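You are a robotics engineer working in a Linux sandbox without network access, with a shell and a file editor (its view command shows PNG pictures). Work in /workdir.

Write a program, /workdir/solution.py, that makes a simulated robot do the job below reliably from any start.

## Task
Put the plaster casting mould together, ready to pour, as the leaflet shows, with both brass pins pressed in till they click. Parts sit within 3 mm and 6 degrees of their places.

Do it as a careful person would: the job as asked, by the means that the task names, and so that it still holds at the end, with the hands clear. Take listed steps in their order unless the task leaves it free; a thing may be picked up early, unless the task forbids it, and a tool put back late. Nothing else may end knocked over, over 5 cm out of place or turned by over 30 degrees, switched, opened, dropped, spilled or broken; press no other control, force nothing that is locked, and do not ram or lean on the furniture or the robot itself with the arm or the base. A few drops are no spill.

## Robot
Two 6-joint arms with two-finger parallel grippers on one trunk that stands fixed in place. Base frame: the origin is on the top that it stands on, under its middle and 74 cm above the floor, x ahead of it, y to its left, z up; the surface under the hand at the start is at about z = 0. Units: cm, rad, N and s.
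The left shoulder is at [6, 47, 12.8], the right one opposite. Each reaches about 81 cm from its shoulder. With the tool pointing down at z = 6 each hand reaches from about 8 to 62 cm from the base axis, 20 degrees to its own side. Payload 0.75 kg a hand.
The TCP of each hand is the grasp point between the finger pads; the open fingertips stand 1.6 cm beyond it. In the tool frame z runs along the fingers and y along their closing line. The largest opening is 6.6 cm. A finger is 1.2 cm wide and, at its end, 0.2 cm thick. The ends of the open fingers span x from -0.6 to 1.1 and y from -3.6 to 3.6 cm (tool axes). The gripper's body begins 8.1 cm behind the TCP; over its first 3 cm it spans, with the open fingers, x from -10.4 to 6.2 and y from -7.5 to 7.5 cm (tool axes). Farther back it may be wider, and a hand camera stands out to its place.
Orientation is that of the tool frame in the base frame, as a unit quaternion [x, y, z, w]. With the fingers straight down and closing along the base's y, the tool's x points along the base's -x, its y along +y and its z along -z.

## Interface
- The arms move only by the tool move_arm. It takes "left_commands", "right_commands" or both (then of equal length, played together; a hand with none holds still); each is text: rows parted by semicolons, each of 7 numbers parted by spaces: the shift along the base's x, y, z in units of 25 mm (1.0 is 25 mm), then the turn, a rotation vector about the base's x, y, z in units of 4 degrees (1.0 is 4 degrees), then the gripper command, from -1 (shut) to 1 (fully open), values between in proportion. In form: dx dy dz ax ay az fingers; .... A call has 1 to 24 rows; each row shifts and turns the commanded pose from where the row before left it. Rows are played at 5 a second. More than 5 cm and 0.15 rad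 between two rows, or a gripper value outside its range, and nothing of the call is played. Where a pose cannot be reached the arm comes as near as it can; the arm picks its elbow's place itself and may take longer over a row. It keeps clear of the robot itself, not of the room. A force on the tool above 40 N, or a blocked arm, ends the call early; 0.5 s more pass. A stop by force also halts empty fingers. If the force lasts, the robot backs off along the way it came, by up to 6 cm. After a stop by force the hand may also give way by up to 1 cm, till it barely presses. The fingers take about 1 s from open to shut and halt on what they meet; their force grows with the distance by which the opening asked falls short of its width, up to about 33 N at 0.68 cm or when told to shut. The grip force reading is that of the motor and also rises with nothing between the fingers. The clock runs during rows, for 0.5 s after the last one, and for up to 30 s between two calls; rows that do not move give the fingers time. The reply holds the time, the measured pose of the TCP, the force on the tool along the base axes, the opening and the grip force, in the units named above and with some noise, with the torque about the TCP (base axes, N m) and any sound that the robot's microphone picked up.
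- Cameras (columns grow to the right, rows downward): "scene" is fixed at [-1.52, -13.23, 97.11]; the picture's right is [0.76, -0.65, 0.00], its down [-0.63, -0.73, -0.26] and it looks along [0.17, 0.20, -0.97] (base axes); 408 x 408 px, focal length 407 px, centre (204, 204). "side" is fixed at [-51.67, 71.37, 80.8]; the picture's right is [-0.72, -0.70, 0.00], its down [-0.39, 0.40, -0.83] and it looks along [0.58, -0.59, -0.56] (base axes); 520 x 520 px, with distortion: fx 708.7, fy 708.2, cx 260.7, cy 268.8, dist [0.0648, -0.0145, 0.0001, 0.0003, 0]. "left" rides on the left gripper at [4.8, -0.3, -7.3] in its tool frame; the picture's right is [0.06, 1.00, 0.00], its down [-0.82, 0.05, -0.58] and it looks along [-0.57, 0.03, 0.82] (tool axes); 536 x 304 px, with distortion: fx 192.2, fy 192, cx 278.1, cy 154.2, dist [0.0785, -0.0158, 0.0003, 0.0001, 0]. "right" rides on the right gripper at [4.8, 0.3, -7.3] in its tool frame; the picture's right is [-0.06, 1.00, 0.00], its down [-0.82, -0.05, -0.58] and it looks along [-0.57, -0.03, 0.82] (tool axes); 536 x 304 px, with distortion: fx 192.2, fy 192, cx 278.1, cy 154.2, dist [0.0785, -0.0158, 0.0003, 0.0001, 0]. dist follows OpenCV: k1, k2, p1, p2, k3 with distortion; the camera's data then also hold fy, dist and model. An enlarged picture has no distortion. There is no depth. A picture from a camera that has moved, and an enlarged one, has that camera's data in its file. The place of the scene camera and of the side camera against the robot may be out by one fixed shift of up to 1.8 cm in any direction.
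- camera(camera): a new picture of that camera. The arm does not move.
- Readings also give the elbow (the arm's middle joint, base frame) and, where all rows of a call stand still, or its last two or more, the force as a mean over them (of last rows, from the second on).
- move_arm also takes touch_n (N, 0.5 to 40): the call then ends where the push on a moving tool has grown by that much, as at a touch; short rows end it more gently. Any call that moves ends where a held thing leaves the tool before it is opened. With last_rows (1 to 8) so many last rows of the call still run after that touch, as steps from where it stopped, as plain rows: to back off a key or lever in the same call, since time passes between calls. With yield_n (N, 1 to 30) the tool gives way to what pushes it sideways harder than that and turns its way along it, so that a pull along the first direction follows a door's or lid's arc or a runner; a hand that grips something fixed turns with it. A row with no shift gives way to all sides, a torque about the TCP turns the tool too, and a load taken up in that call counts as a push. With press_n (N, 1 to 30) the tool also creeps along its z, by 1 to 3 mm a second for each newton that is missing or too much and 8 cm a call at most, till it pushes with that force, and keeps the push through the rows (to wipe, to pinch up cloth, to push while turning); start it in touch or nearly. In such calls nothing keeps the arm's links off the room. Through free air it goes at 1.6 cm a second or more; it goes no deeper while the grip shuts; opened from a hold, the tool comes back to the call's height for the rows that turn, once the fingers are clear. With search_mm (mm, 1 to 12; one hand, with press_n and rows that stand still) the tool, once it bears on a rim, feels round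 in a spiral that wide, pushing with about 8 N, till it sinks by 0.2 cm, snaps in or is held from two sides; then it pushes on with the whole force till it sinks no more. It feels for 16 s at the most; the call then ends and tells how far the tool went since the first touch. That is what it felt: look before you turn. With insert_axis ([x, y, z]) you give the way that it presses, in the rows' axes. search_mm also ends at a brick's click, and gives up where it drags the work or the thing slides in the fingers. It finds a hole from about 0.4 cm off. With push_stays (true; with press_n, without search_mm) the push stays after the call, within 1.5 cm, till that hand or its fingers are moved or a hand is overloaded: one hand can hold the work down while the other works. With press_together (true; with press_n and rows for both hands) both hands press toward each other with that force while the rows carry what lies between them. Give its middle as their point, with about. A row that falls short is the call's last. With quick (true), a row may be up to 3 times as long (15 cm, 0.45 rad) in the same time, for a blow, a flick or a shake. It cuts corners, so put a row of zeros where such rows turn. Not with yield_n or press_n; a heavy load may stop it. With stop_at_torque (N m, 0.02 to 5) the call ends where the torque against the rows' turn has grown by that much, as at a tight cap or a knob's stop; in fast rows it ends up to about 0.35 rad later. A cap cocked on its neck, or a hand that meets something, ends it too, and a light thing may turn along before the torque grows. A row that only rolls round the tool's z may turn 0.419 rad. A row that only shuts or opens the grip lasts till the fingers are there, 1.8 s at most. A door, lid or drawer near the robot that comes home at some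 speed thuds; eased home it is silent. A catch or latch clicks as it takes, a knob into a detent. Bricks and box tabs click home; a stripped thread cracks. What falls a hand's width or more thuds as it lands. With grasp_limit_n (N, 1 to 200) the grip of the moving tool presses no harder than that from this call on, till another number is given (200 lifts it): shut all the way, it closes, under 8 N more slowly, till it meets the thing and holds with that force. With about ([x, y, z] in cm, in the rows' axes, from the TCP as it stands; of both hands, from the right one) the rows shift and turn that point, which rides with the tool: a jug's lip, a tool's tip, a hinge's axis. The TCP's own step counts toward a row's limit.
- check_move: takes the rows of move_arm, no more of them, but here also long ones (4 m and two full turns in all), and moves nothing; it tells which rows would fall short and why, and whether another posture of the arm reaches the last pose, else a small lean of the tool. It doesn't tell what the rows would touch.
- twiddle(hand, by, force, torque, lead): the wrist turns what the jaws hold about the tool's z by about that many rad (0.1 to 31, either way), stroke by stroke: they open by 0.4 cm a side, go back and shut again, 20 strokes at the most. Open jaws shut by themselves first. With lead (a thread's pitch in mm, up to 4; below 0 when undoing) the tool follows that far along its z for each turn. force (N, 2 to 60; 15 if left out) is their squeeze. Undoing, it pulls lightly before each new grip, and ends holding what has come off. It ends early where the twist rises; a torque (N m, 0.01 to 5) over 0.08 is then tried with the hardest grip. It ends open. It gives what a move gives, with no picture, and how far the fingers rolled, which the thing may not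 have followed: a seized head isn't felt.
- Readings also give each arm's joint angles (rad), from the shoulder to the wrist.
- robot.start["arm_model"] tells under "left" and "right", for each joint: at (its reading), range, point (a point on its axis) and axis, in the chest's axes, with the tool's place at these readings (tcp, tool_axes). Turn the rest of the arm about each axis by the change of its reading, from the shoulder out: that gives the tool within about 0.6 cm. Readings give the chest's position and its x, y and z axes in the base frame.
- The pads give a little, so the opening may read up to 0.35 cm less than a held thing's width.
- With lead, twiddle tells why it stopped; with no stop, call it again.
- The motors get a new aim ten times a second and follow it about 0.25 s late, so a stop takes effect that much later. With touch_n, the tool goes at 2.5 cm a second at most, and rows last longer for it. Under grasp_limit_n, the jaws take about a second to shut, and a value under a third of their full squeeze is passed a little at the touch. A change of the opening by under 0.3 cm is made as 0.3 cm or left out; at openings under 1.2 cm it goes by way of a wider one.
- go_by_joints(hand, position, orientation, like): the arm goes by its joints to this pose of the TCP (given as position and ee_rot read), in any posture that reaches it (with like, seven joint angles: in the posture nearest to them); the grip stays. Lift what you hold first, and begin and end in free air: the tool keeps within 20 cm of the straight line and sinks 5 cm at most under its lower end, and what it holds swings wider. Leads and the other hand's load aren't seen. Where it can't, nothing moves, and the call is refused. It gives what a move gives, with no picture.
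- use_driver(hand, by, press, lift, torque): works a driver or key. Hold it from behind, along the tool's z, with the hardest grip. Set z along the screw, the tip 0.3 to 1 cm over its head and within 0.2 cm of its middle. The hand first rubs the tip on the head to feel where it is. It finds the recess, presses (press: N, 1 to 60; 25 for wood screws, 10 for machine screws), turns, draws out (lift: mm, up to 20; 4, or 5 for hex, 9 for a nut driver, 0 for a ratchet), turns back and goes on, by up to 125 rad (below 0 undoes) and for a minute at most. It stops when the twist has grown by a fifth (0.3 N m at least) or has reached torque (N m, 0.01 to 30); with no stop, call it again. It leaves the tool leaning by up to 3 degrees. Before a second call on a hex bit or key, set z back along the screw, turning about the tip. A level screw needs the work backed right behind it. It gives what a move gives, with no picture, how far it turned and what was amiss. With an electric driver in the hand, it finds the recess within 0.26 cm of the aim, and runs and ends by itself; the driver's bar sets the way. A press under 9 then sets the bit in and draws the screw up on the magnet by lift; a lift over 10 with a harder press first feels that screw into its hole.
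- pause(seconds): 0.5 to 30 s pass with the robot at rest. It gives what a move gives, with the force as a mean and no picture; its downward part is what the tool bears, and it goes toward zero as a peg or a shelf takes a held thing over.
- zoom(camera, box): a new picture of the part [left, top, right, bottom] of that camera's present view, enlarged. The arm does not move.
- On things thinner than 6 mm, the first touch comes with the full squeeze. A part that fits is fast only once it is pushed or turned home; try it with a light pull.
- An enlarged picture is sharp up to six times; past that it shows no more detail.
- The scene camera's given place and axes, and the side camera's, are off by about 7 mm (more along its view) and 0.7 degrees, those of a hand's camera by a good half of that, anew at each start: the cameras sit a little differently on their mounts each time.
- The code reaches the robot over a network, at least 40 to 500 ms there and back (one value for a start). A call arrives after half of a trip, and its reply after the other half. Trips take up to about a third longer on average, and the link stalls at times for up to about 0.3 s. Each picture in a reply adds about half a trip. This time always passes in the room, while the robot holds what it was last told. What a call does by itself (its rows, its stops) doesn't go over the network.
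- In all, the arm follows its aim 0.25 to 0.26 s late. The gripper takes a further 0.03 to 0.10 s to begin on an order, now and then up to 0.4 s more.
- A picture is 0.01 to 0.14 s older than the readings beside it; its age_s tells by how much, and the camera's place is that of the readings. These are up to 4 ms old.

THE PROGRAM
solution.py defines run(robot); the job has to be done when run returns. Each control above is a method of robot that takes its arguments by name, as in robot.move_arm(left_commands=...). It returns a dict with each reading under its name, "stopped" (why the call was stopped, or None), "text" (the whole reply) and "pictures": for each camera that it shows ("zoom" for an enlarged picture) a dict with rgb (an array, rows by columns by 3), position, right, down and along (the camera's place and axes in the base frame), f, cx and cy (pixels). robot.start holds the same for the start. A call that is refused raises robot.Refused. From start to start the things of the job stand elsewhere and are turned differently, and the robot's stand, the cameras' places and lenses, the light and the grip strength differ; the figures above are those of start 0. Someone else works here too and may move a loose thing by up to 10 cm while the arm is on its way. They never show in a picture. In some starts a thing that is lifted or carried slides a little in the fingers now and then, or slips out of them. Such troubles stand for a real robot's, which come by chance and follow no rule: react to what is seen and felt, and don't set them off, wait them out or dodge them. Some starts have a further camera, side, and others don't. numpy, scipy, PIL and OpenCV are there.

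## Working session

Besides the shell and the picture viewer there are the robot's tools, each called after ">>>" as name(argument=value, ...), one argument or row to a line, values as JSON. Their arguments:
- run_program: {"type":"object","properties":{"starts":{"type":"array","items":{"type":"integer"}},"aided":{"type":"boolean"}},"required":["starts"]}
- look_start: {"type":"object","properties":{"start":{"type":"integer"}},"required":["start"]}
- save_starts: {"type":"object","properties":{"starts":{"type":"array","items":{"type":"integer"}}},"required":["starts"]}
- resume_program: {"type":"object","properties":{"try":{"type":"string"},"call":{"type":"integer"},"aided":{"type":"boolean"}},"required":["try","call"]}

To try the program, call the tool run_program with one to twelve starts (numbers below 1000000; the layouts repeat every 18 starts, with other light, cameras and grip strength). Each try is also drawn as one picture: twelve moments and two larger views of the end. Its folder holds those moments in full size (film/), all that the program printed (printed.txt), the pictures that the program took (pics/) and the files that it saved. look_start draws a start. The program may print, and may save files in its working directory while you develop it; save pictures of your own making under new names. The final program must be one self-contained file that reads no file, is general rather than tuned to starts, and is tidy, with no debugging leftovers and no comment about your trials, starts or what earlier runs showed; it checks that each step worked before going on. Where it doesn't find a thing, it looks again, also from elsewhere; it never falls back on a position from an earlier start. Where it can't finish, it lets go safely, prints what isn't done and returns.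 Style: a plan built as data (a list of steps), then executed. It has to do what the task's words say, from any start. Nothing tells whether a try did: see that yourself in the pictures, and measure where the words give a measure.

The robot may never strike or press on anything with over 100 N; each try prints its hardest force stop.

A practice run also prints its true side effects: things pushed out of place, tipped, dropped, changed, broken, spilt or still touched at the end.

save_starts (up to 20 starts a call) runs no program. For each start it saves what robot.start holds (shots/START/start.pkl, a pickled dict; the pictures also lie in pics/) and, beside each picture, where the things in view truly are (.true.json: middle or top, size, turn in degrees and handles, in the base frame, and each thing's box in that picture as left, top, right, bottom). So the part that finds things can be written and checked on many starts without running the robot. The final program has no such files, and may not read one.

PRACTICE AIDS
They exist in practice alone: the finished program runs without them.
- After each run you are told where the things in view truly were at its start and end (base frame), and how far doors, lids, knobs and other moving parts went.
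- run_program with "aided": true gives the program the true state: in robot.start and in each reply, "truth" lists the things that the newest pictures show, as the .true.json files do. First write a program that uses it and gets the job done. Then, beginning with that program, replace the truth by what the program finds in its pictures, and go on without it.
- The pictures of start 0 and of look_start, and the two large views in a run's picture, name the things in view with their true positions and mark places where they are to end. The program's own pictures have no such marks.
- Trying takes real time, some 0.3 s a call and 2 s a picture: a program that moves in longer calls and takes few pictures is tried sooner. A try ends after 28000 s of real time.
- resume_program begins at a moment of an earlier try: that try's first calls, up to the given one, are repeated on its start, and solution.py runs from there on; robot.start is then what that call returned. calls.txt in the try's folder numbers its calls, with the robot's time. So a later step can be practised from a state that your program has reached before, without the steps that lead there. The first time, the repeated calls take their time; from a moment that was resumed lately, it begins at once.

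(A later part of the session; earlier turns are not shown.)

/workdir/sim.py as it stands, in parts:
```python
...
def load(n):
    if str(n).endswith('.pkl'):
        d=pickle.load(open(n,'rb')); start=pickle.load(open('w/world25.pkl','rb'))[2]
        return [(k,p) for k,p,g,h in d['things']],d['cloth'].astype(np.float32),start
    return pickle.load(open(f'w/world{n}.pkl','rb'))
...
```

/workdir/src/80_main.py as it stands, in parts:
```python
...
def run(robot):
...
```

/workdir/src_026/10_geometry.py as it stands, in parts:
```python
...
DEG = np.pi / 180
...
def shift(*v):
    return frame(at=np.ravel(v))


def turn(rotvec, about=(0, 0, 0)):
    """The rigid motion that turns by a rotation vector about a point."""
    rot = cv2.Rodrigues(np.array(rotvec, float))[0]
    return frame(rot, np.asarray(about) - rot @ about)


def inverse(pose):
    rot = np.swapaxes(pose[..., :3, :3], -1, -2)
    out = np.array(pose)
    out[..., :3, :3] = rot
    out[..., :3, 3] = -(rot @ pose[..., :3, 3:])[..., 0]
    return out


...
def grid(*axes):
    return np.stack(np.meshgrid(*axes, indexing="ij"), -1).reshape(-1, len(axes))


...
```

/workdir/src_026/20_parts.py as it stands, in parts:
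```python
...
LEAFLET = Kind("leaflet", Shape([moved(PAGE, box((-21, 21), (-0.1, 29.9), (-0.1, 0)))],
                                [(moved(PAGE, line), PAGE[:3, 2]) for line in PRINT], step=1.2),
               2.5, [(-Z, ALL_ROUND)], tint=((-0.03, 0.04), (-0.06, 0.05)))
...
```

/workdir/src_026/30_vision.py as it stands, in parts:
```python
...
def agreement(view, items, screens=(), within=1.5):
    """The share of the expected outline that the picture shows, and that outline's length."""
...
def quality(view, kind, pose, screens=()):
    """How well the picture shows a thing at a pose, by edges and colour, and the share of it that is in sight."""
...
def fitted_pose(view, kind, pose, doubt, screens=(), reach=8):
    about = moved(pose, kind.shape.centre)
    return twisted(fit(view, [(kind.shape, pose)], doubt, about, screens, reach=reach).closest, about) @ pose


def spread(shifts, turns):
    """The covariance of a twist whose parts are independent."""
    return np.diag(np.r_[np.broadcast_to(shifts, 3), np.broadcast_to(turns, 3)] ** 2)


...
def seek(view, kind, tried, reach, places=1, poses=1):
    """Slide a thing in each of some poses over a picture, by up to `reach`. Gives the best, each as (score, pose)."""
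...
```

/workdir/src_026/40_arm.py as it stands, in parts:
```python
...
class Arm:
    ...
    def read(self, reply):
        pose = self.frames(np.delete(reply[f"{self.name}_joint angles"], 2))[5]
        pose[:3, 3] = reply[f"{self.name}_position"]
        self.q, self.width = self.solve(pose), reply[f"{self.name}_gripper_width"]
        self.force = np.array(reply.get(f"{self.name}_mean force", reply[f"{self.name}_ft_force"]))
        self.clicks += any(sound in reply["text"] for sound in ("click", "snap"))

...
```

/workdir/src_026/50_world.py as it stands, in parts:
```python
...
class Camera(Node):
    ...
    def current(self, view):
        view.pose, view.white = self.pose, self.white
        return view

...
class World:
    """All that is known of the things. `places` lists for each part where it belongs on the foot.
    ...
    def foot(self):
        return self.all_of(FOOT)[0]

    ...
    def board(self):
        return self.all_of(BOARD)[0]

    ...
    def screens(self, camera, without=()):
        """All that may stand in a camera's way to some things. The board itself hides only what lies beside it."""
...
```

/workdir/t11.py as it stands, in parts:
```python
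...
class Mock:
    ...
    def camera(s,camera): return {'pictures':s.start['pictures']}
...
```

View /workdir/w/m0.png

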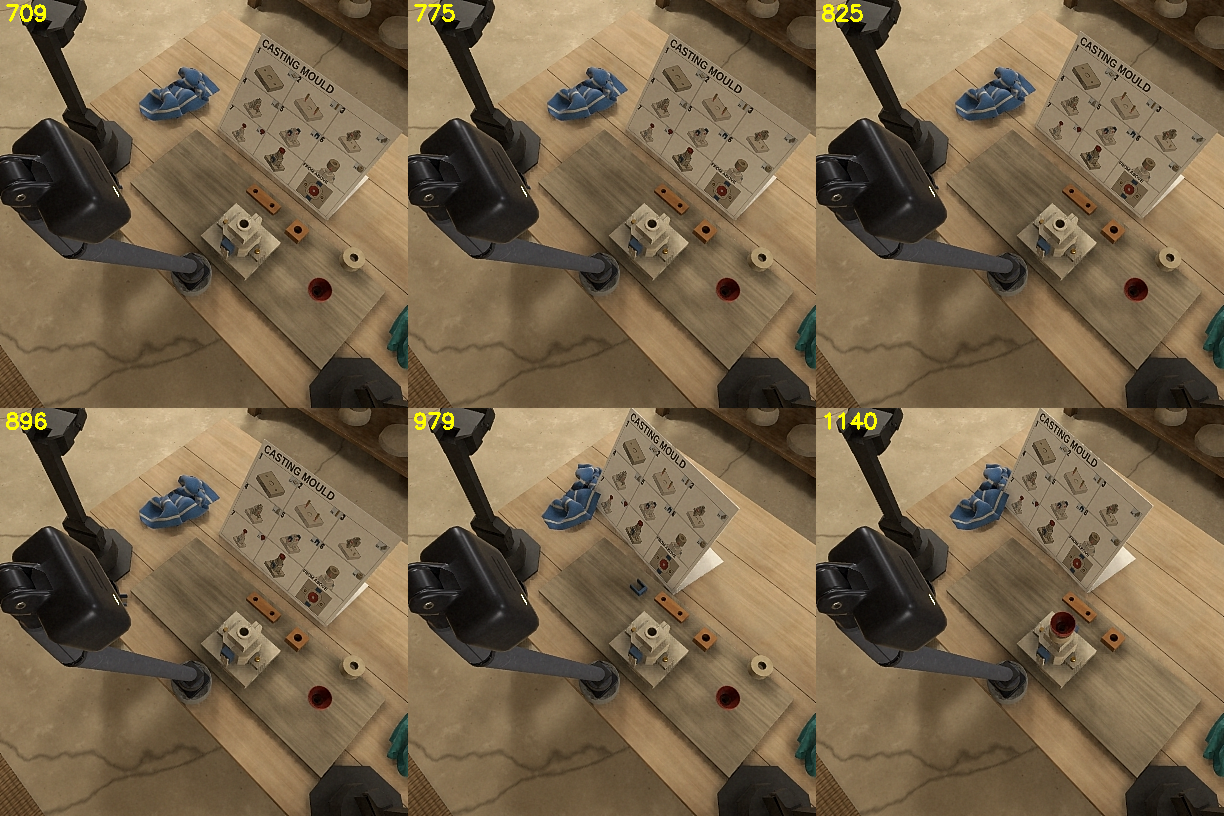

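```bash
cd /workdir; cat src/30_vision.py | sed -n 1,394p
```

```text
# ------------------------------------------------------------------ pictures

MOST_EVIDENCE = 12          # the errors along one outline go together, so it counts as no more readings than this
OPPONENT = np.array([[1 / 3, 1 / 3, 1 / 3], [1.0, -1.0, 0.0], [0.5, 0.5, -1.0]], np.float32)


class View:
    """A pinhole picture with its camera's pose (x right, y down, z along the view).

    Edges at the points listed as `explained` belong to things that are known, and are passed over.
    """

    def __init__(self, rgb, pose, f, centre, white=None, explained=()):
        self.rgb, self.pose, self.f, self.centre, self.white = rgb, pose, f, np.array(centre, float), white
        self.size, self.explained = np.array(rgb.shape[1::-1]), explained
        self._maps = {}

    @classmethod
    def of(cls, picture):
        rot = Rotation.from_matrix(np.c_[picture["right"], picture["down"], picture["along"]]).as_matrix()
        rgb, f, centre = picture["rgb"], picture["f"], (picture["cx"] - 0.5, picture["cy"] - 0.5)
        view = cls(rgb, frame(rot, picture["position"]), f, centre)
        if "dist" not in picture:
            return view
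        lens = np.array([[f, 0, centre[0]], [0, picture["fy"], centre[1]], [0, 0, 1]])
        ideal = np.array([[f, 0, centre[0]], [0, f, centre[1]], [0, 0, 1]])
        dist = np.array(picture["dist"], float)
        maps = cv2.initUndistortRectifyMap(lens, dist, None, ideal, tuple(view.size), cv2.CV_32FC1)
        view.rgb = cv2.remap(rgb, *maps, cv2.INTER_LINEAR, borderMode=cv2.BORDER_REPLICATE)
        corners = cv2.undistortPoints(np.array([[(0.0, 0.0)], [view.size]]), lens, dist, P=ideal)
        return view.cut(*corners[:, 0])

    @property
    def eye(self):
        return self.pose[:3, 3]

    def project(self, points):
        local = moved(inverse(self.pose), points)
        return self.centre + self.f * local[..., :2] / np.maximum(local[..., 2:], 0.1)

    def contains(self, pixels, margin=2):
        return np.all((pixels >= margin) & (pixels <= self.size - 1 - margin), -1)

    def on_level(self, pixels, z):
        """Where the rays through pixels meet the level plane at height z."""
        offsets = (np.asarray(pixels, float) - self.centre) / self.f
        rays = offsets @ self.pose[:3, :2].T + self.pose[:3, 2]
        return self.eye + rays * (z - self.eye[2]) / np.minimum(rays[..., 2:], -1e-3)

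    def pixels_per_cm(self, point):
        return self.f / max((point - self.eye) @ self.pose[:3, 2], 1.0)

    def cut(self, low, high, scale=1.0):
        """A part of the picture, resampled."""
        least = np.minimum(8 + int(1 / scale), self.size)
        low = np.clip(np.floor(low), 0, self.size - least).astype(int)
        high = np.clip(np.ceil(high), low + least, self.size).astype(int)
        rgb = cv2.resize(self.rgb[low[1]:high[1], low[0]:high[0]], None, fx=scale, fy=scale,
                         interpolation=cv2.INTER_AREA if scale < 1 else cv2.INTER_CUBIC)
        return View(rgb, self.pose, self.f * scale, (self.centre - low + 0.5) * scale - 0.5, self.white, self.explained)

    def patch(self, point, reach, detail):
        """The picture round a point, `detail` pixels to the centimetre, and its share that lies in this picture."""
        scale, half = detail / self.pixels_per_cm(point), int(reach * detail)
        source = self.cut(self.project(point) - half / scale, self.project(point) + half / scale, scale)
        corner = np.round(source.project(point)) - half
        slid = np.c_[np.eye(2), -corner]
        rgb = cv2.warpAffine(source.rgb, slid, (2 * half, 2 * half), borderMode=cv2.BORDER_REPLICATE)
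        inside = cv2.warpAffine(np.ones(source.rgb.shape[:2], np.float32), slid, (2 * half, 2 * half))
        return View(rgb, self.pose, source.f, source.centre - corner, self.white, self.explained), inside

    def paste(self, other):
        """Lay another picture from the same camera into this one."""
        scale = self.f / other.f
        cv2.warpAffine(other.rgb, np.c_[scale * np.eye(2), self.centre - scale * other.centre], tuple(self.size),
                       self.rgb, cv2.INTER_LINEAR, cv2.BORDER_TRANSPARENT)

    def likeness(self, tint):
        """For each pixel, how well its colour lies in a range of tints."""
        if tint not in self._maps:
            logs = np.log((cv2.GaussianBlur(self.rgb.astype(np.float32), (0, 0), 0.8) + 3) / (self.white + 3))
            excess = 0
            for value, (low, high) in zip((logs @ (1, -1, 0), logs @ (-1, 2, -1)), tint):
                excess += ((value - np.clip(value, low, high)) / min(0.25 * (high - low), 0.08)) ** 2
            self._maps[tint] = np.exp(-excess).astype(np.float32)
        return self._maps[tint]

    def slopes(self, blur):
        """Colour gradients along the columns and the rows, in contrast of a step edge."""
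        if blur not in self._maps:
            image = cv2.transform(self.rgb.astype(np.float32), OPPONENT)
            light = cv2.blur(image[..., 0], (41, 41))[..., None] + 25
            image = cv2.GaussianBlur(image, (0, 0), blur)
            gain = 2.5 * np.hypot(blur, 1.0) / 8 / light
            if len(self.explained):
                pixels = self.project(self.explained)
                for point, pixel in zip(*(values[self.contains(pixels)] for values in (self.explained, pixels))):
                    cv2.circle(gain, np.rint(pixel).astype(int), round(max(0.3 * self.pixels_per_cm(point), 2)), 0, -1)
            self._maps[blur] = [cv2.Sobel(image, cv2.CV_32F, *d) * gain for d in ((1, 0), (0, 1))]
        return self._maps[blur]


def sample(image, pixels):
    pixels = pixels.astype(np.float32)
    return cv2.remap(image, pixels[..., 0], pixels[..., 1], cv2.INTER_LINEAR)


@dataclass
class Edges:
    """Edge samples of posed shapes as one view should show them."""
    points: np.ndarray
    pixels: np.ndarray
    normals: np.ndarray
    weights: np.ndarray


def in_sight(view, points, screens):
    """Which points the picture shows, past screens that are each a (shape, pose, margin)."""
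    keep = view.contains(view.project(points)) & ((points - view.eye) @ view.pose[:3, 2] > 1)
    for shape, pose, margin in screens:
        if not keep.any():
            break
        to_screen = inverse(pose)
        eye, local = moved(to_screen, view.eye), moved(to_screen, points[keep])
        if np.linalg.norm(np.cross(unit(local - eye), shape.centre - eye), axis=1).min() < shape.radius + margin:
            keep[keep] = ~shape.hides(eye, local, grow=margin)
    return keep


def expected_edges(view, items, screens=()):
    """The visible edge samples of items, each a (shape, pose), with screens in the way."""
    points, tangents, lengths = [], [], []
    for k, (shape, pose) in enumerate(items):
        index = shape.visible(moved(inverse(pose), view.eye))
        world = moved(pose, shape.points[index])
        keep = in_sight(view, world, [(*item, 0.0) for j, item in enumerate(items) if j != k] + list(screens))
        points.append(world[keep])
        tangents.append(shape.tangents[index[keep]] @ pose[:3, :3].T)
        lengths.append(shape.lengths[index[keep]])
    points, tangents = np.vstack(points), np.vstack(tangents)
    pixels = view.project(points)
    run = (view.project(points + 0.01 * tangents) - pixels) * 100
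    weights = np.minimum(np.linalg.norm(run, axis=1) * np.concatenate(lengths), 10.0)
    return Edges(points, pixels, unit(run)[:, ::-1] * (1, -1), weights)


def edge_strength(view, edges, reach, blur):
    """Contrast across each expected edge, at offsets of up to `reach` pixels along its normal."""
    offsets = np.linspace(-reach, reach, 2 * int(np.clip(np.ceil(reach / (0.6 * blur)), 2, 14)) + 1)
    spots = edges.pixels[:, None] + offsets[:, None] * edges.normals[:, None]
    gx, gy = (sample(g, spots) for g in view.slopes(blur))
    nx, ny = edges.normals.T[:, :, None, None]
    across, along = np.linalg.norm(gx * nx + gy * ny, axis=2), np.linalg.norm(gy * nx - gx * ny, axis=2)
    return offsets, across, along


def edge_peaks(view, edges, reach, blur):
    """Offsets and trust of the picture's edges near each expected edge."""
    offsets, across, along = edge_strength(view, edges, reach, blur)
    before, mid, after = across[:, :-2], across[:, 1:-1], across[:, 2:]
    contrast = np.maximum(mid - 1.5 * along[:, 1:-1], 0)
    trust = ((mid > before) & (mid >= after)) * contrast ** 2 / (contrast ** 2 + 0.08 ** 2)
    between = 0.5 * (before - after) / np.minimum(before - 2 * mid + after, -1e-6)
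    return offsets[1:-1] + np.clip(between, -0.5, 0.5) * (offsets[1] - offsets[0]), trust


def agreement(view, items, screens=(), within=1.5):
    """The share of the expected outline that the picture shows, and that outline's length."""
    edges = expected_edges(view, items, screens)
    if len(edges.points) < 5:
        return 0.0, 0.0
    found, trust = edge_peaks(view, edges, 2 * within + 1, 1.0)
    hits = np.max(trust * np.exp(-0.5 * (found / within) ** 2), axis=1)
    return np.average(hits, weights=edges.weights), edges.weights.sum()


def tint_spots(view, shape, pose, screens=()):
    """Pixels on a posed shape, and pixels close round it."""
    eye = moved(inverse(pose), view.eye)
    round_it = shape.outer[~shape.hides(eye, eye + 3 * (shape.outer - eye), grow=0.25)]
    spots = (moved(pose, local) for local in (shape.inner, round_it))
    return [view.project(points[in_sight(view, points, screens)]) for points in spots]


def quality(view, kind, pose, screens=()):
    """How well the picture shows a thing at a pose, by edges and colour, and the share of it that is in sight."""
    within = np.clip(0.1 * view.pixels_per_cm(moved(pose, kind.shape.centre)), 1.0, 2.0)
    edge_score, length = agreement(view, [(kind.shape, pose)], screens, within)
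    seen = in_sight(view, moved(pose, kind.shape.inner), screens).mean()
    if length < 15 or not seen:
        return 0.0, 0.0
    on, beside = tint_spots(view, kind.tinted, pose, screens)
    if view.white is None or not kind.tint_weight or not len(on) or not len(beside):
        return edge_score, seen
    fill, spill = (sample(view.likeness(kind.tint), spots[None]).mean() for spots in (on, beside))
    return (edge_score + kind.tint_weight * (fill - SPILL * spill)) / (1 + kind.tint_weight), seen


def twisted(twist, about):
    """The rigid motion of a shift and a turn about a point."""
    return shift(twist[:3]) @ turn(twist[3:], about)


def pixel_slopes(view, edges, about):
    """How far each edge sample moves along its normal for each part of a twist about a point."""
    local = moved(inverse(view.pose), edges.points)
    lean = np.sum(edges.normals * local[:, :2], 1) / local[:, 2]
    pull = np.c_[edges.normals, -lean] @ view.pose[:3, :3].T * (view.f / local[:, 2:])
    return np.c_[pull, np.cross(edges.points - about, pull)]


@dataclass
class Fit:
    """The twist that lays a shape closest on a picture's edges, and the one to believe, with its covariance."""
    closest: np.ndarray
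    twist: np.ndarray
    covariance: np.ndarray


def fit(view, items, doubt, about, screens=(), start=np.zeros(6), reach=10):
    """Twist items about a point till their edges lie on those of a picture.

    `doubt` is the covariance of the twist beforehand, and edges are sought within `reach` pixels of `start`.
    """
    basis = np.linalg.cholesky(doubt)
    state, normal, pull = np.linalg.solve(basis, start), np.zeros((6, 6)), np.zeros(6)
    for reach in [r for r in (12, 8, 5) if r <= reach] + [3.5, 2.5]:
        blur = 1.0 if reach < 6 else 1.5 if reach < 10 else 2.2
        motion = twisted(basis @ state, about)
        edges = expected_edges(view, [(shape, motion @ pose) for shape, pose in items], screens)
        if len(edges.points) < 4:
            break
        slope, before = pixel_slopes(view, edges, moved(motion, about)) @ basis, state
        found, trust = edge_peaks(view, edges, reach + blur, blur)
        for width in reach * np.array([0.7, 0.55, 0.42, 0.33, 0.26, 0.26]):
            near = trust * np.exp(-0.5 * ((found - (slope @ (state - before))[:, None]) / width) ** 2)
            total = near.sum(1)
            target = np.sum(near * found, 1) / (total + 1e-9) + slope @ before
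            weighted = slope.T * (edges.weights / 12 * total / (total + 0.3) / max(0.5 * width, 0.5) ** 2)
            normal, pull = weighted @ slope, weighted @ target
            state = np.linalg.solve(normal + np.eye(6), pull)
        normal, pull = (term / (1 + edges.weights.sum() / 12 / MOST_EVIDENCE) for term in (normal, pull))
    covariance = np.linalg.inv(normal + np.eye(6))
    return Fit(basis @ state, basis @ covariance @ pull, basis @ covariance @ basis.T)


def fitted_pose(view, kind, pose, doubt, screens=(), reach=8):
    about = moved(pose, kind.shape.centre)
    return twisted(fit(view, [(kind.shape, pose)], doubt, about, screens, reach=reach).closest, about) @ pose


def spread(shifts, turns):
    """The covariance of a twist whose parts are independent."""
    return np.diag(np.r_[np.broadcast_to(shifts, 3), np.broadcast_to(turns, 3)] ** 2)


# ------------------------------------------------------------------ searching a picture

HEADINGS = 12
SPILL = 0.7


def heading_maps(view):
    """For each edge direction, how clearly the picture shows such an edge at each pixel."""
    gx, gy = view.slopes(1.0)
    xx, xy, yy = (np.einsum("ijk,ijk->ij", a, b) for a, b in ((gx, gx), (gx, gy), (gy, gy)))
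    strength = np.hypot(xx - yy, 2 * xy) + 1e-9
    cos, sin, strength = (xx - yy) / strength, 2 * xy / strength, strength / (strength + 0.1 ** 2)
    angles = np.arange(HEADINGS, dtype=np.float32)[:, None, None] * np.float32(2 * np.pi / HEADINGS)
    return strength * (np.maximum(cos * np.cos(angles) + sin * np.sin(angles), 0) ** 2 - 0.25) / np.float32(0.75)


def slide(maps, layers, pixels, reach):
    """The mean of the maps' layers over some pixels, for each shift of up to `reach` pixels."""
    windows = np.lib.stride_tricks.sliding_window_view(maps, (2 * reach + 1,) * 2, axis=(1, 2))
    col, row = np.clip(np.round(pixels).astype(int) - reach, 0, np.array(windows.shape[2:0:-1]) - 1).T
    return windows[layers, row, col].mean(0)


def slide_edges(maps, edges, reach, most=90):
    """How well edges match for each shift. Edges of all directions count nearly alike, however long they are."""
    headings = np.round(np.arctan2(*edges.normals.T[::-1]) * HEADINGS / np.pi).astype(int) % HEADINGS
    lengths = np.convolve(np.tile(np.bincount(headings, edges.weights, HEADINGS), 3), np.ones(3), "same")
    running = np.cumsum(edges.weights / (lengths[HEADINGS + headings] + 0.1 * edges.weights.sum()))
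    pick = np.searchsorted(running, (np.arange(most) + 0.5) / most * running[-1])
    return slide(maps, headings[pick], edges.pixels[pick], reach)


def register(view, items, doubt, about, screens, detail):
    """Fit items to a picture from as many first guesses as their doubt calls for, and give the best fit."""
    def posed(twist):
        return [(shape, twisted(twist, about) @ pose) for shape, pose in items]

    def wander_in(picture, covariance):
        slope = pixel_slopes(picture, expected_edges(picture, items, screens), about)
        return 3 * np.sqrt(np.mean(np.sum(slope @ covariance * slope, 1)))

    across, scale = np.c_[view.pose[:3, :2].T, np.zeros((2, 3))], view.pixels_per_cm(about)
    sideways = across @ doubt @ across.T
    gain, wander = doubt @ across.T @ np.linalg.inv(sideways), 3 * np.sqrt(np.linalg.eigvalsh(sideways)[-1])
    pixels = view.project(np.vstack([moved(pose, shape.corners) for shape, pose in items]))
    part = view.cut(pixels.min(0) - wander * scale - 30, pixels.max(0) + wander * scale + 30, min(1, 20 / scale))
    slides = wander * scale > 10 and wander * detail > 3
    rest = doubt - gain @ across @ doubt if slides else doubt
    starts = [np.zeros(6)]
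    if wander_in(part, rest) > 6:
        starts += list(np.random.default_rng(0).multivariate_normal(starts[0], 1.5 * rest, 10, check_valid="ignore"))
    if slides:
        extent = np.linalg.norm(expected_edges(view, items, screens).points - about, axis=1).max()
        patch, inside = view.patch(about, wander + 1.4 * extent, detail)
        maps, reach = heading_maps(patch) * inside, int(wander * detail)
        shifts = grid(*[np.arange(-reach, reach + 1) / detail] * 2)[:, ::-1]
        odds = 0.01 * np.sum(shifts @ np.linalg.inv(sideways) * shifts, 1)
    best = (-np.inf, None)
    for start in starts:
        if slides and len((edges := expected_edges(patch, posed(start), screens)).points):
            start = start + gain @ shifts[np.argmax(slide_edges(maps, edges, reach).ravel() - odds)]
        found = fit(part, items, doubt, about, screens, start, 8 if slides else min(wander_in(part, doubt) + 3, 12))
        score = agreement(part, posed(found.closest), screens)[0] if len(starts) > 1 else 1.0
        best = max(best, (score - 0.004 * found.twist @ np.linalg.solve(doubt, found.twist), found), key=lambda e: e[0])
        if best[0] > 0.82:
            break
    return best[1]


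def resting_poses(kind, rests, step):
    """The poses in which a thing lies on the plane z = 0 with its middle over the origin."""
    for down, headings in rests:
        lying = turn(swing(np.array(down, float), -Z)) @ shift(-kind.shape.centre)
        lying[2, 3] -= moved(lying, kind.shape.corners)[:, 2].min()
        for heading in np.linspace(0, headings, max(1, round(headings / step)), endpoint=False):
            yield turn(Z * heading) @ lying


def seek(view, kind, tried, reach, places=1, poses=1):
    """Slide a thing in each of some poses over a picture, by up to `reach`. Gives the best, each as (score, pose)."""
    shape, radius = kind.shape, int(reach * kind.detail)
    patch, inside = view.patch(moved(tried[0], shape.centre), reach + 1.5 * shape.radius + 1, kind.detail)
    weight = 0.0 if view.white is None else kind.tint_weight
    tint = (patch.likeness(kind.tint) * inside)[None] if weight else inside[None]
    if tint.sum() < 0.3 * (kind.tinted.radius * kind.detail) ** 2 * (kind in PARTS) + 1:
        return []
    maps, scores = heading_maps(patch) * inside, []
    for pose in tried:
        score = slide_edges(maps, expected_edges(patch, [(shape, pose)]), radius)
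        if weight:
            fill, spill = (slide(tint, 0, spots[::1 + len(spots) // 35], radius)
                           for spots in tint_spots(patch, kind.tinted, pose))
            score = (score + weight * (fill - SPILL * spill)) / (1 + weight)
        scores.append(score.ravel())
    scores, found = np.array(scores), []
    shifts = grid(*[np.arange(-radius, radius + 1)] * 2)[:, ::-1]
    for _ in range(places):
        near = np.linalg.norm(shifts - shifts[scores.max(0).argmax()], axis=1) < 0.8 * shape.radius * kind.detail
        local = np.where(near, scores, -1)
        for k in np.argsort(-local.max(1))[:poses]:
            middle = moved(tried[k], shape.centre)
            there = patch.on_level(patch.project(middle) + shifts[local[k].argmax()], middle[2])
            found.append((local[k].max(), shift(there - middle) @ tried[k]))
        scores[:, near] = -1
    return found


def ways_to_lie(kind, rests, spot):
    return [shift(spot) @ pose for pose in resting_poses(kind, rests, 4 / (kind.shape.radius * kind.detail))]


def identify(view, kind, spot, rests, screens):
    """The pose of a thing that lies near a spot as the picture bears it out best, with its quality."""
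    reach, best = 1 + 0.2 * kind.shape.radius, (0.0, None)
    guesses = [pose for _, pose in seek(view, kind, ways_to_lie(kind, rests, spot), reach, poses=5)]
    if guesses and kind in PARTS:
        leans = [turn(Z * heading) @ turn(X * lean) @ turn(Z * (twist - heading)) for heading, lean, twist in
                 grid(np.arange(0, 360, 45), np.array([8, 15]) * (2 if kind is PIN else 1), (-6, 0, 6)) * DEG]
        tried = [shift(middle) @ lean @ shift(-middle) @ pose
                 for pose in guesses[:2] for middle in [moved(pose, kind.shape.centre)] for lean in leans]
        guesses += [pose for _, pose in seek(view, kind, tried, reach, poses=4)]
    for pose in guesses:
        pose = fitted_pose(view, kind, pose, spread(0.7, (kind.tilt, kind.tilt, 0.1)), screens)
        score, seen = quality(view, kind, pose, screens)
        score = score * min(seen / 0.35, 1) - 0.8 / kind.shape.radius ** 1.3 * np.linalg.norm(levelling(kind, pose))
        best = max(best, (score, pose), key=lambda entry: entry[0])
    return best


def levelling(kind, pose):
    """The turn that would lay a thing flat in the nearest of its ways to lie."""
    down = -pose[2, :3]
    downs = np.array([twin[:3, :3] @ unit(rest) for rest, _ in kind.rests for twin in kind.twins])
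    if kind.is_round:
        downs = downs[:, :1] * unit(down * (1, 1, 0)) + downs * Z
    return swing(pose[:3, :3] @ downs[np.argmax(downs @ down)], -Z)
```

```bash
cd /workdir; cat rp.py; cat dev.py; cp solution.py w/sol027.py
```

```text
"""python3 rp.py w/sol025.py 025_start230 from to : replay, printing settle's steps"""
import sys,glob,pickle,os,cv2,numpy as np,tempfile
src=open(sys.argv[1]).read(); rec=pickle.load(open(f'/workdir/runs/{sys.argv[2]}/rec.pkl','rb')); A,B=int(sys.argv[3]),int(sys.argv[4])
os.chdir(tempfile.mkdtemp()); exec(compile(src,'sol','exec'))
np.set_printoptions(precision=3,suppress=True,linewidth=220)
_overlay=lambda *a:None
class End(BaseException): pass
class Refused(Exception): pass
class R:
    def __init__(s,rec): s.rec,s.n,s.Refused=rec,0,Refused; s.start=s.get(0)
    def get(s,i):
        r=dict(s.rec[i][2]); r['pictures']={c:{**p,'rgb':cv2.imdecode(p['rgb'],1)} for c,p in r['pictures'].items()}; return r
    def __getattr__(s,name):
        def call(**k):
            s.n+=1
            if s.n>min(B,len(s.rec)-1) or s.rec[s.n][0]!=name: print('end',s.n,name); os._exit(0)
            return s.get(s.n)
        return call
robot=R(rec); F,S=Arm.follow,Arm.settle
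def f(self,c,*a,**k):
    q=self.q; F(self,c,*a,**k)
    if robot.n>=A: print(robot.n,'want',1000*(c[-1]-q).round(3),'got',1000*(self.q-q).round(3),'aim-q',1000*(self.aim-self.q).round(3),'leads',(1000*self.leads.T[1:3]).round().tolist(),flush=True)
def s(self,pose,within,point=TIP):
    if robot.n>=A: print('settle',pose[:3,3],within,'miss',moved(pose,point)-moved(self.pose,point),rotvec_of(pose@inverse(self.pose)),'q',self.readings_at(pose),flush=True)
    S(self,pose,within,point)
Arm.follow,Arm.settle=f,s
run(robot)
import glob,pickle,sys,os
for _f in sorted(glob.glob('/workdir/src/*.py')): exec(compile(open(_f).read(),_f,'exec'))
np.set_printoptions(precision=2,suppress=True,linewidth=200)
def draw(view,items,screens=(),col=(0,255,0),im=None,k=1):
    if im is None:
        im=np.ascontiguousarray(view.rgb[...,::-1]); im=np.clip(im*(150/np.percentile(im,90)),0,255).astype(np.uint8)
        if k!=1: im=cv2.resize(im,None,fx=k,fy=k,interpolation=cv2.INTER_CUBIC)
    if items:
        e=expected_edges(view,items,screens)
        for p in (e.pixels+.5)*k-.5: cv2.circle(im,(int(p[0]*16),int(p[1]*16)),10,col,-1,cv2.LINE_AA,4)
    return im
def sheet(ims,path,cols=4,size=400):
    out=[]
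    for im in ims:
        s=size/max(im.shape[:2]); im=cv2.resize(im,None,fx=s,fy=s,interpolation=cv2.INTER_AREA if s<1 else cv2.INTER_CUBIC); out.append(im)
    h=max(i.shape[0] for i in out); w=max(i.shape[1] for i in out)
    S=np.zeros((h*((len(out)+cols-1)//cols),w*cols,3),np.uint8)
    for k,im in enumerate(out): S[k//cols*h:k//cols*h+im.shape[0],k%cols*w:k%cols*w+im.shape[1]]=im
    cv2.imwrite(path,S)
def dataset():
    for d in sorted(glob.glob('/workdir/runs/00[78]_*')): yield d,pickle.load(open(d+'/log.pkl','rb'))
def align2d(view,items,cm=3.0,res=10):
    c=moved(items[0][1],items[0][0].centre); s=res/view.pixels_per_cm(c); v=view.cut((0,0),view.size,s); r=int(cm*res)
    maps=np.pad(heading_maps(v),((0,0),(r,r),(r,r))); e=expected_edges(v,items); e.pixels=e.pixels+r
    sc=slide(maps,e,r); i,j=np.unravel_index(sc.argmax(),sc.shape)
    return shift(view.pose[:3,:2]@np.array([j-r,i-r])/res),sc.max()
```

```bash
cd /workdir; cat > rp2.py <<'E'
"""replay with find_leaflet traced: python3 rp2.py w/sol027.py RUN upto"""
import sys,glob,pickle,os,cv2,numpy as np,tempfile
src=open(sys.argv[1]).read(); rec=pickle.load(open(f'/workdir/runs/{sys.argv[2]}/rec.pkl','rb')); B=int(sys.argv[3])
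os.chdir(tempfile.mkdtemp()); exec(compile(src,'sol','exec'))
_overlay=lambda *a:None
class Refused(Exception): pass
class R:
    def __init__(s,rec): s.rec,s.n,s.Refused=rec,0,Refused; s.start=s.get(0)
    def get(s,i):
        r=dict(s.rec[i][2]); r['pictures']={c:{**p,'rgb':cv2.imdecode(p['rgb'],1)} for c,p in r['pictures'].items()}; return r
    def __getattr__(s,name):
        def call(**k):
            s.n+=1
            if s.n>min(B,len(s.rec)-1) or s.rec[s.n][0]!=name: print('end',s.n,name,flush=True); os._exit(0)
            return s.get(s.n)
        return call
robot=R(rec); FL=World.find_leaflet
def fl(self,camera,view):
    print(robot.n,camera.name,'white',camera.white,flush=True)
    pickle.dump(dict(rgb=view.rgb,pose=view.pose,f=view.f,centre=view.centre,white=view.white,board=self.board.pose,things=[(t.kind.name,t.pose) for t in self.things],arms=[a.q for a in self.arms]),open(f'/workdir/w/leaf{robot.n}.pkl','wb'))
    options=[]
    for spot in grid(np.arange(-15, 16, 3), np.arange(24, 34, 3), [0]):
        tried = [self.board.pose @ shift(spot) @ turn(Z * heading) for heading in np.arange(-20, 21, 2.5) * DEG]
        for _, pose in seek(view, LEAFLET, tried, 2):
            pose = fitted_pose(view, LEAFLET, pose, spread((1, 1, 0.05), (0.002, 0.002, 0.04)), reach=12)
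            options.append((round(quality(view, LEAFLET, pose, self.screens(camera))[0],2),round(agreement(view,[(LEAFLET.shape,pose)],self.screens(camera),1.0)[0],2), pose[:3,3].round(1).tolist()))
    options.sort(reverse=True); print(options[:5]); print(sorted(options,key=lambda o:-o[1])[:5],flush=True)
    FL(self,camera,view)
World.find_leaflet=fl
run(robot)
E
timeout 570 python3 rp2.py w/sol027.py 027_start244 738
```

```text
15 scene white [201. 180. 146.]
[(np.float64(0.7), np.float64(0.75), [47.0, 5.3, 0.2]), (np.float64(0.7), np.float64(0.75), [47.0, 5.3, 0.2]), (np.float64(0.7), np.float64(0.75), [47.0, 5.3, 0.2]), (np.float64(0.7), np.float64(0.75), [47.0, 5.3, 0.2]), (np.float64(0.7), np.float64(0.75), [47.0, 5.3, 0.2])]
[(np.float64(0.7), np.float64(0.75), [47.0, 5.3, 0.2]), (np.float64(0.7), np.float64(0.75), [47.0, 5.3, 0.2]), (np.float64(0.7), np.float64(0.75), [47.0, 5.3, 0.2]), (np.float64(0.7), np.float64(0.75), [47.0, 5.3, 0.2]), (np.float64(0.7), np.float64(0.75), [47.0, 5.3, 0.2])]
Looking afresh, since the left arm was stopped: stopped in row 9 (left hand): the held thing left the tool; the commanded pose is now the measured one
Looking afresh, since the clamp is not where it was thought to be
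Looking afresh, since the left arm was stopped: it fell short
Looking afresh, since the left arm was stopped: it fell short
Looking afresh, since the clamp is not where it was thought to be
Looking afresh, since the left arm was stopped: it fell short
Looking afresh, since the left arm was stopped: it fell short
730 scene white [142. 120.  90.]
[(np.float64(0.3), np.float64(0.3), [57.1, -10.8, 0.0]), (np.float64(0.24), np.float64(0.51), [47.0, -7.7, 0.1]), (np.float64(0.24), np.float64(0.51), [47.0, -7.7, 0.1]), (np.float64(0.24), np.float64(0.34), [45.8, -7.8, 0.0]), (np.float64(0.23), np.float64(0.5), [47.0, -7.7, 0.1])]
[(np.float64(0.19), np.float64(0.73), [47.0, 6.6, 0.2]), (np.float64(0.19), np.float64(0.73), [47.0, 6.6, 0.2]), (np.float64(0.24), np.float64(0.51), [47.0, -7.7, 0.1]), (np.float64(0.24), np.float64(0.51), [47.0, -7.7, 0.1]), (np.float64(0.23), np.float64(0.5), [47.0, -7.7, 0.1])]
end 737 move_arm
```

```bash
cd /workdir; cat t42.py; cat p3.sh; ls shots | tr '\n' ' '; ls runs | tail -40 | tr '\n' ' '
```

```text
"""offline detection on saved mosaics: python3 t42.py 0|1 [glob]"""
from t38 import *
import dev,gc
NAMES={'foot':FOOT,'board':BOARD,'leaflet':LEAFLET,'half':HALF,'collar':COLLAR,'funnel':FUNNEL,'clamp':CLAMP,'pin':PIN}
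_id=dev.identify
def ident(views,kind,*a):
    r=_id(views,kind,*a)
    if kind.name in os.environ.get("K","half collar"): LOG.append(f'{kind.name[:2]}{r[0]*100:.0f}')
    return r
dev.identify=ident
def report(w,T):
    out=[]; o=np.array([t for t in T if t['name']=='mould foot'][0]['centre'])-w.foot.middle; o[2]=0
    for t in T:
        kind=NAMES.get(t['name'].split()[-1])
        if not kind: continue
        off={BOARD:(0,0,1.9),LEAFLET:(0,0,13.3)}.get(kind,kind.shape.centre)
        c=[(np.linalg.norm(moved(x.pose,off)+o-t['centre']),x) for x in w.all_of(kind)]
        if not c: out.append(f'{kind.name}:MISSING'); continue
        e,x=min(c,key=lambda a:a[0]); tl=np.degrees(np.arccos(x.pose[2,2])); tt=t['tilt']
        if kind is PIN: tl=min(tl,180-tl); tt=min(tt,180-tt)
        if e>1.0 or abs(tl-tt)>6: out.append(f"{kind.name}:{e:.1f}cm tilt {tl:.0f}/{t['tilt']}")
        if kind is COLLAR and x.ambiguous: out.append('collar?')
    return out
if __name__=='__main__':
  for f in sorted(glob.glob((sys.argv+['w/mos_*.pkl'])[2]))[int(sys.argv[1])::2]:
    LOG=[]; t0=time.time(); w,cam,v,T=load(f,WANTED); print(f[6:-4],f'{time.time()-t0:.0f}s',' '.join(LOG),report(w,T),flush=True); del w,cam,v; gc.collect()
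export OMP_NUM_THREADS=1 OPENBLAS_NUM_THREADS=1; s=$1; shift; (python3 $s 0 "$@" > w/a.txt 2>&1 & python3 $s 1 "$@" > w/b.txt 2>&1; wait); cat w/a.txt w/b.txt | cut -c1-170
0 1 10 100 101 11 12 13 14 15 16 17 18 19 2 24 25 27 3 34 36 4 42 43 5 52 6 7 8 9 024_start217 024_start218 024_start219 024_start220 025_start212 025_start218 025_start221 025_start222 025_start223 025_start224 025_start225 025_start226 025_start227 025_start228 025_start229 025_start230 026_start231 026_start232 026_start233 026_start234 026_start235 026_start236 026_start237 026_start238 026_start239 026_start240 026_start241 026_start242 027_start241 027_start243 027_start244 027_start245 027_start246 027_start247 027_start248 027_start249 027_start250 027_start251 027_start258 027_start259 
```

```bash
cd /workdir; cat > t51.py <<'E'
import pickle,glob,sys,numpy as np
for d in sorted(glob.glob(f'runs/{sys.argv[1]}*')):
    try: R=pickle.load(open(d+'/rec.pkl','rb'))
    except Exception as e: continue
    first={}; last={}; when={}
    for i,(n,k,r) in enumerate(R):
        T=r.get('truth') or []; T=T['things'] if isinstance(T,dict) else T
        for t in T:
            nm=t['name'].split()[-1]
            if t['name'] in ('mould leaflet','mould ware board','blue towel','teal t-shirt','mould foot'):
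                c=np.array(t['centre']); first.setdefault(nm,c); last[nm]=c
                if np.linalg.norm(c-first[nm])>.35: when.setdefault(nm,i)
    W=sorted(glob.glob(d+'/world*.pkl')); err=[]
    for f in W:
        th=pickle.load(open(f,'rb'))['things']; L=[p for k,p,g,h in th if k=='leaflet']
        err.append(np.linalg.norm((L[0][:2,3]-first['leaflet'][:2])) if L and 'leaflet' in first else -1)
    out={k:(round(float(np.linalg.norm(last[k]-first[k])),1),when.get(k)) for k in first if np.linalg.norm(last[k]-first[k])>.35}
    if out or max(err,default=0)>1.5 or min(err,default=0)<0: print(d[5:],out,'leaflet err',np.round([min(err,default=0),max(err,default=0)],1),flush=True)
E
timeout 570 python3 t51.py 02; cat t38.py; ls w/mos_* | wc -l
```

```text
020_start116 {'leaflet': (0.5, 279)} leaflet err [11.2 11.2]
020_start117 {} leaflet err [1.9 2.5]
020_start119 {'foot': (3.1, 458)} leaflet err [0.6 0.7]
020_start120 {} leaflet err [1.9 2. ]
020_start123 {} leaflet err [9.  9.4]
020_start124 {'foot': (22.8, 357)} leaflet err [0.3 0.7]
021_start142 {'foot': (2.1, 401)} leaflet err [0.8 0.9]
022_start159 {'leaflet': (0.6, 850)} leaflet err [0.4 0.5]
023_start210 {'foot': (1.7, 346)} leaflet err [0.5 0.6]
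025_start212 {'leaflet': (0.4, 306)} leaflet err [0.2 0.5]
025_start224 {'foot': (20.2, 524)} leaflet err [0.7 0.9]
027_start244 {'leaflet': (16.3, 750), 'towel': (4.2, 900)} leaflet err [ 0.5 20.4]
from dev import *
import glob,types,time
start=pickle.load(open('w/world25.pkl','rb'))[2]
def load(f,kinds=(FOOT,BOARD)):
    v,T=pickle.load(open(f,'rb')); v=View(*v)
    st=dict(start); st['pictures']={k:p for k,p in start['pictures'].items() if k!='side'}
    w=World(types.SimpleNamespace(start=st),[]); cam=w.fixed[0]; cam.local=v.pose.copy()
    for a in w.arms: a.q=PARKED
    def close_up(point,reach):
        s=cam.current(v); px=s.project(point); r=max(reach*s.pixels_per_cm(point),v.size[0]/12); return s.cut(px-r,px+r,408/(2*r))
    cam.close_up=close_up
    for k in kinds: w.find(cam,v,k)
    return w,cam,v,T
if __name__=='__main__':
  for f in sorted(glob.glob('w/mos_*.pkl'))[int(sys.argv[1])::2]:
    w,cam,v,T=load(f); T={t['name'].split()[-1]:t for t in T}
    o=w.foot.middle-T['foot']['centre']; o[2]=0
    P=shift(o)@shift(*T['leaflet']['centre'][:2],0)@turn(Z*T['leaflet']['yaw']*DEG); view=cam.current(v); options=[]; t0=time.time()
    for x,y in grid(np.arange(-15,16,3),(24,27,30,33)):
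        tried=[w.board.pose@shift(x,y,0)@turn(Z*h) for h in np.arange(-20,21,2.5)*DEG]
        for s,pose in seek(view,LEAFLET,tried,2,poses=1):
            pose=fitted_pose(view,LEAFLET,pose,spread((1,1,.05),(.002,.002,.04)),reach=12)
            options.append((quality(view,LEAFLET,pose,w.screens(cam))[0],s,(inverse(P)@pose)[:2,3]))
    options.sort(key=lambda o:-o[0]); b=options[0]; o2=next((o for o in options if np.linalg.norm(o[2]-b[2])>3),b)
    import gc; gc.collect(); print(f[6:-4],f'{time.time()-t0:.1f}s best q{b[0]:.2f} s{b[1]:.2f}',b[2].round(1),f'next q{o2[0]:.2f} s{o2[1]:.2f}',o2[2].round(1),flush=True)
30
```

```bash
cd /workdir; cat > t52.py <<'E'
from t38 import *
import gc
for f in sorted(glob.glob('w/mos_*.pkl'))[int(sys.argv[1])::2]:
    w,cam,v,T=load(f); T={t['name'].split()[-1]:t for t in T}
    o=w.foot.middle-T['foot']['centre']; o[2]=0
    P=shift(o)@shift(*T['leaflet']['centre'][:2],0)@turn(Z*T['leaflet']['yaw']*DEG); view=cam.current(v); options=[]; t0=time.time()
    for x,y in grid(np.arange(-15,16,3),(24,27,30,33)):
        tried=[w.board.pose@shift(x,y,0)@turn(Z*h) for h in np.arange(-20,21,2.5)*DEG]
        for s,pose in seek(view,LEAFLET,tried,2,poses=1):
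            pose=fitted_pose(view,LEAFLET,pose,spread((1,1,.05),(.002,.002,.04)),reach=12)
            e,L=agreement(view,[(LEAFLET.shape,pose)],w.screens(cam),1.0)
            options.append((quality(view,LEAFLET,pose,w.screens(cam))[0],e,np.linalg.norm((inverse(P)@pose)[:2,3]),L))
    O=np.array(options); good=O[O[:,2]<2.5]; bad=O[O[:,2]>=2.5]
    if not len(good): good=np.zeros((1,4))
    b=good[good[:,0].argmax()]
    print(f[6:-4],f'{time.time()-t0:.1f}s good q{b[0]:.2f} e{b[1]:.2f} err{b[2]:.1f} L{b[3]:.0f} | bad q{bad[:,0].max():.2f} (e{bad[bad[:,0].argmax(),1]:.2f} err {bad[bad[:,0].argmax(),2]:.1f}) e{bad[:,1].max():.2f} (q{bad[bad[:,1].argmax(),0]:.2f} err {bad[bad[:,1].argmax(),2]:.1f})',(inverse(w.board.pose)@P)[:2,3].round(0),flush=True); gc.collect()
E
sh p3.sh t52.py
```

```text
018_0 1.8s good q0.77 e0.72 err0.2 L1838 | bad q0.64 (e0.50 err 2.6) e0.50 (q0.64 err 2.6) [-6. 30.]
018_2 2.0s good q0.65 e0.73 err0.4 L2371 | bad q0.51 (e0.31 err 3.0) e0.49 (q0.40 err 14.0) [-12.  30.]
018_7 2.0s good q0.66 e0.73 err0.1 L2222 | bad q0.53 (e0.44 err 2.6) e0.45 (q0.44 err 13.6) [ 5. 27.]
019_10 1.9s good q0.82 e0.75 err0.3 L2187 | bad q0.63 (e0.50 err 2.8) e0.50 (q0.62 err 2.7) [-9. 27.]
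019_12 2.0s good q0.77 e0.75 err0.3 L2338 | bad q0.61 (e0.44 err 5.9) e0.49 (q0.48 err 14.3) [10. 27.]
019_14 1.8s good q0.71 e0.74 err0.3 L2175 | bad q0.56 (e0.50 err 3.9) e0.53 (q0.55 err 2.9) [ 7. 26.]
019_16 2.3s good q0.61 e0.76 err0.1 L2006 | bad q0.46 (e0.50 err 2.8) e0.53 (q0.44 err 13.7) [ 3. 29.]
019_3 2.0s good q0.82 e0.78 err0.4 L2215 | bad q0.62 (e0.49 err 3.1) e0.49 (q0.62 err 3.1) [-5. 31.]
019_5 1.7s good q0.81 e0.77 err0.2 L1651 | bad q0.58 (e0.45 err 2.8) e0.49 (q0.51 err 13.6) [ 0. 29.]
020_109 1.9s good q0.78 e0.70 err0.5 L2120 | bad q0.63 (e0.52 err 3.0) e0.52 (q0.63 err 3.0) [ 4. 26.]
020_113 1.7s good q0.75 e0.71 err0.3 L1676 | bad q0.57 (e0.45 err 2.9) e0.47 (q0.46 err 14.6) [ 0. 29.]
020_115 2.0s good q0.79 e0.75 err0.4 L2372 | bad q0.62 (e0.50 err 3.0) e0.50 (q0.62 err 3.0) [ 5. 27.]
020_117 1.9s good q0.75 e0.73 err0.4 L2056 | bad q0.52 (e0.38 err 2.7) e0.40 (q0.42 err 13.9) [ 9. 30.]
020_120 1.6s good q0.79 e0.70 err0.3 L1443 | bad q0.53 (e0.29 err 2.8) e0.41 (q0.46 err 14.2) [10. 27.]
020_123 1.7s good q0.65 e0.58 err0.1 L1305 | bad q0.54 (e0.32 err 3.2) e0.42 (q0.49 err 14.6) [-4. 29.]
018_1 2.1s good q0.74 e0.74 err0.2 L2196 | bad q0.60 (e0.51 err 2.6) e0.51 (q0.60 err 2.6) [ 5. 26.]
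018_6 2.1s good q0.71 e0.75 err0.1 L2181 | bad q0.58 (e0.50 err 2.7) e0.50 (q0.58 err 2.7) [ 5. 29.]
018_8 2.0s good q0.81 e0.76 err0.1 L2119 | bad q0.61 (e0.48 err 2.7) e0.48 (q0.61 err 2.7) [ 4. 28.]
019_11 2.1s good q0.79 e0.75 err0.2 L2177 | bad q0.61 (e0.39 err 6.0) e0.44 (q0.51 err 13.6) [ 6. 29.]
019_13 1.9s good q0.73 e0.67 err0.3 L1237 | bad q0.57 (e0.40 err 2.9) e0.40 (q0.57 err 2.9) [ 1. 29.]
019_15 2.1s good q0.54 e0.78 err0.4 L2188 | bad q0.49 (e0.51 err 3.1) e0.51 (q0.49 err 3.1) [-4. 30.]
019_17 1.8s good q0.76 e0.72 err0.2 L1330 | bad q0.56 (e0.38 err 2.6) e0.41 (q0.42 err 14.3) [-5. 30.]
019_4 1.9s good q0.75 e0.69 err0.2 L1441 | bad q0.52 (e0.30 err 2.8) e0.42 (q0.44 err 14.5) [-6. 30.]
019_9 2.1s good q0.80 e0.75 err0.2 L2148 | bad q0.62 (e0.52 err 2.7) e0.52 (q0.62 err 2.7) [ 8. 30.]
020_111 1.9s good q0.73 e0.66 err0.5 L1809 | bad q0.57 (e0.43 err 3.1) e0.43 (q0.57 err 3.1) [-6. 30.]
020_114 1.9s good q0.64 e0.73 err0.2 L1734 | bad q0.59 (e0.52 err 2.7) e0.52 (q0.59 err 2.7) [ 5. 29.]
020_116 1.9s good q0.74 e0.73 err0.6 L1581 | bad q0.57 (e0.45 err 4.5) e0.47 (q0.53 err 7.8) [ 4. 28.]
020_119 1.9s good q0.75 e0.73 err0.2 L2016 | bad q0.60 (e0.53 err 2.7) e0.53 (q0.60 err 2.7) [ 5. 29.]
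020_121 1.9s good q0.59 e0.73 err0.2 L2049 | bad q0.49 (e0.38 err 10.6) e0.48 (q0.48 err 13.6) [ 2. 29.]
020_124 1.9s good q0.78 e0.75 err0.2 L2200 | bad q0.59 (e0.51 err 2.5) e0.52 (q0.52 err 13.8) [ 3. 29.]
```

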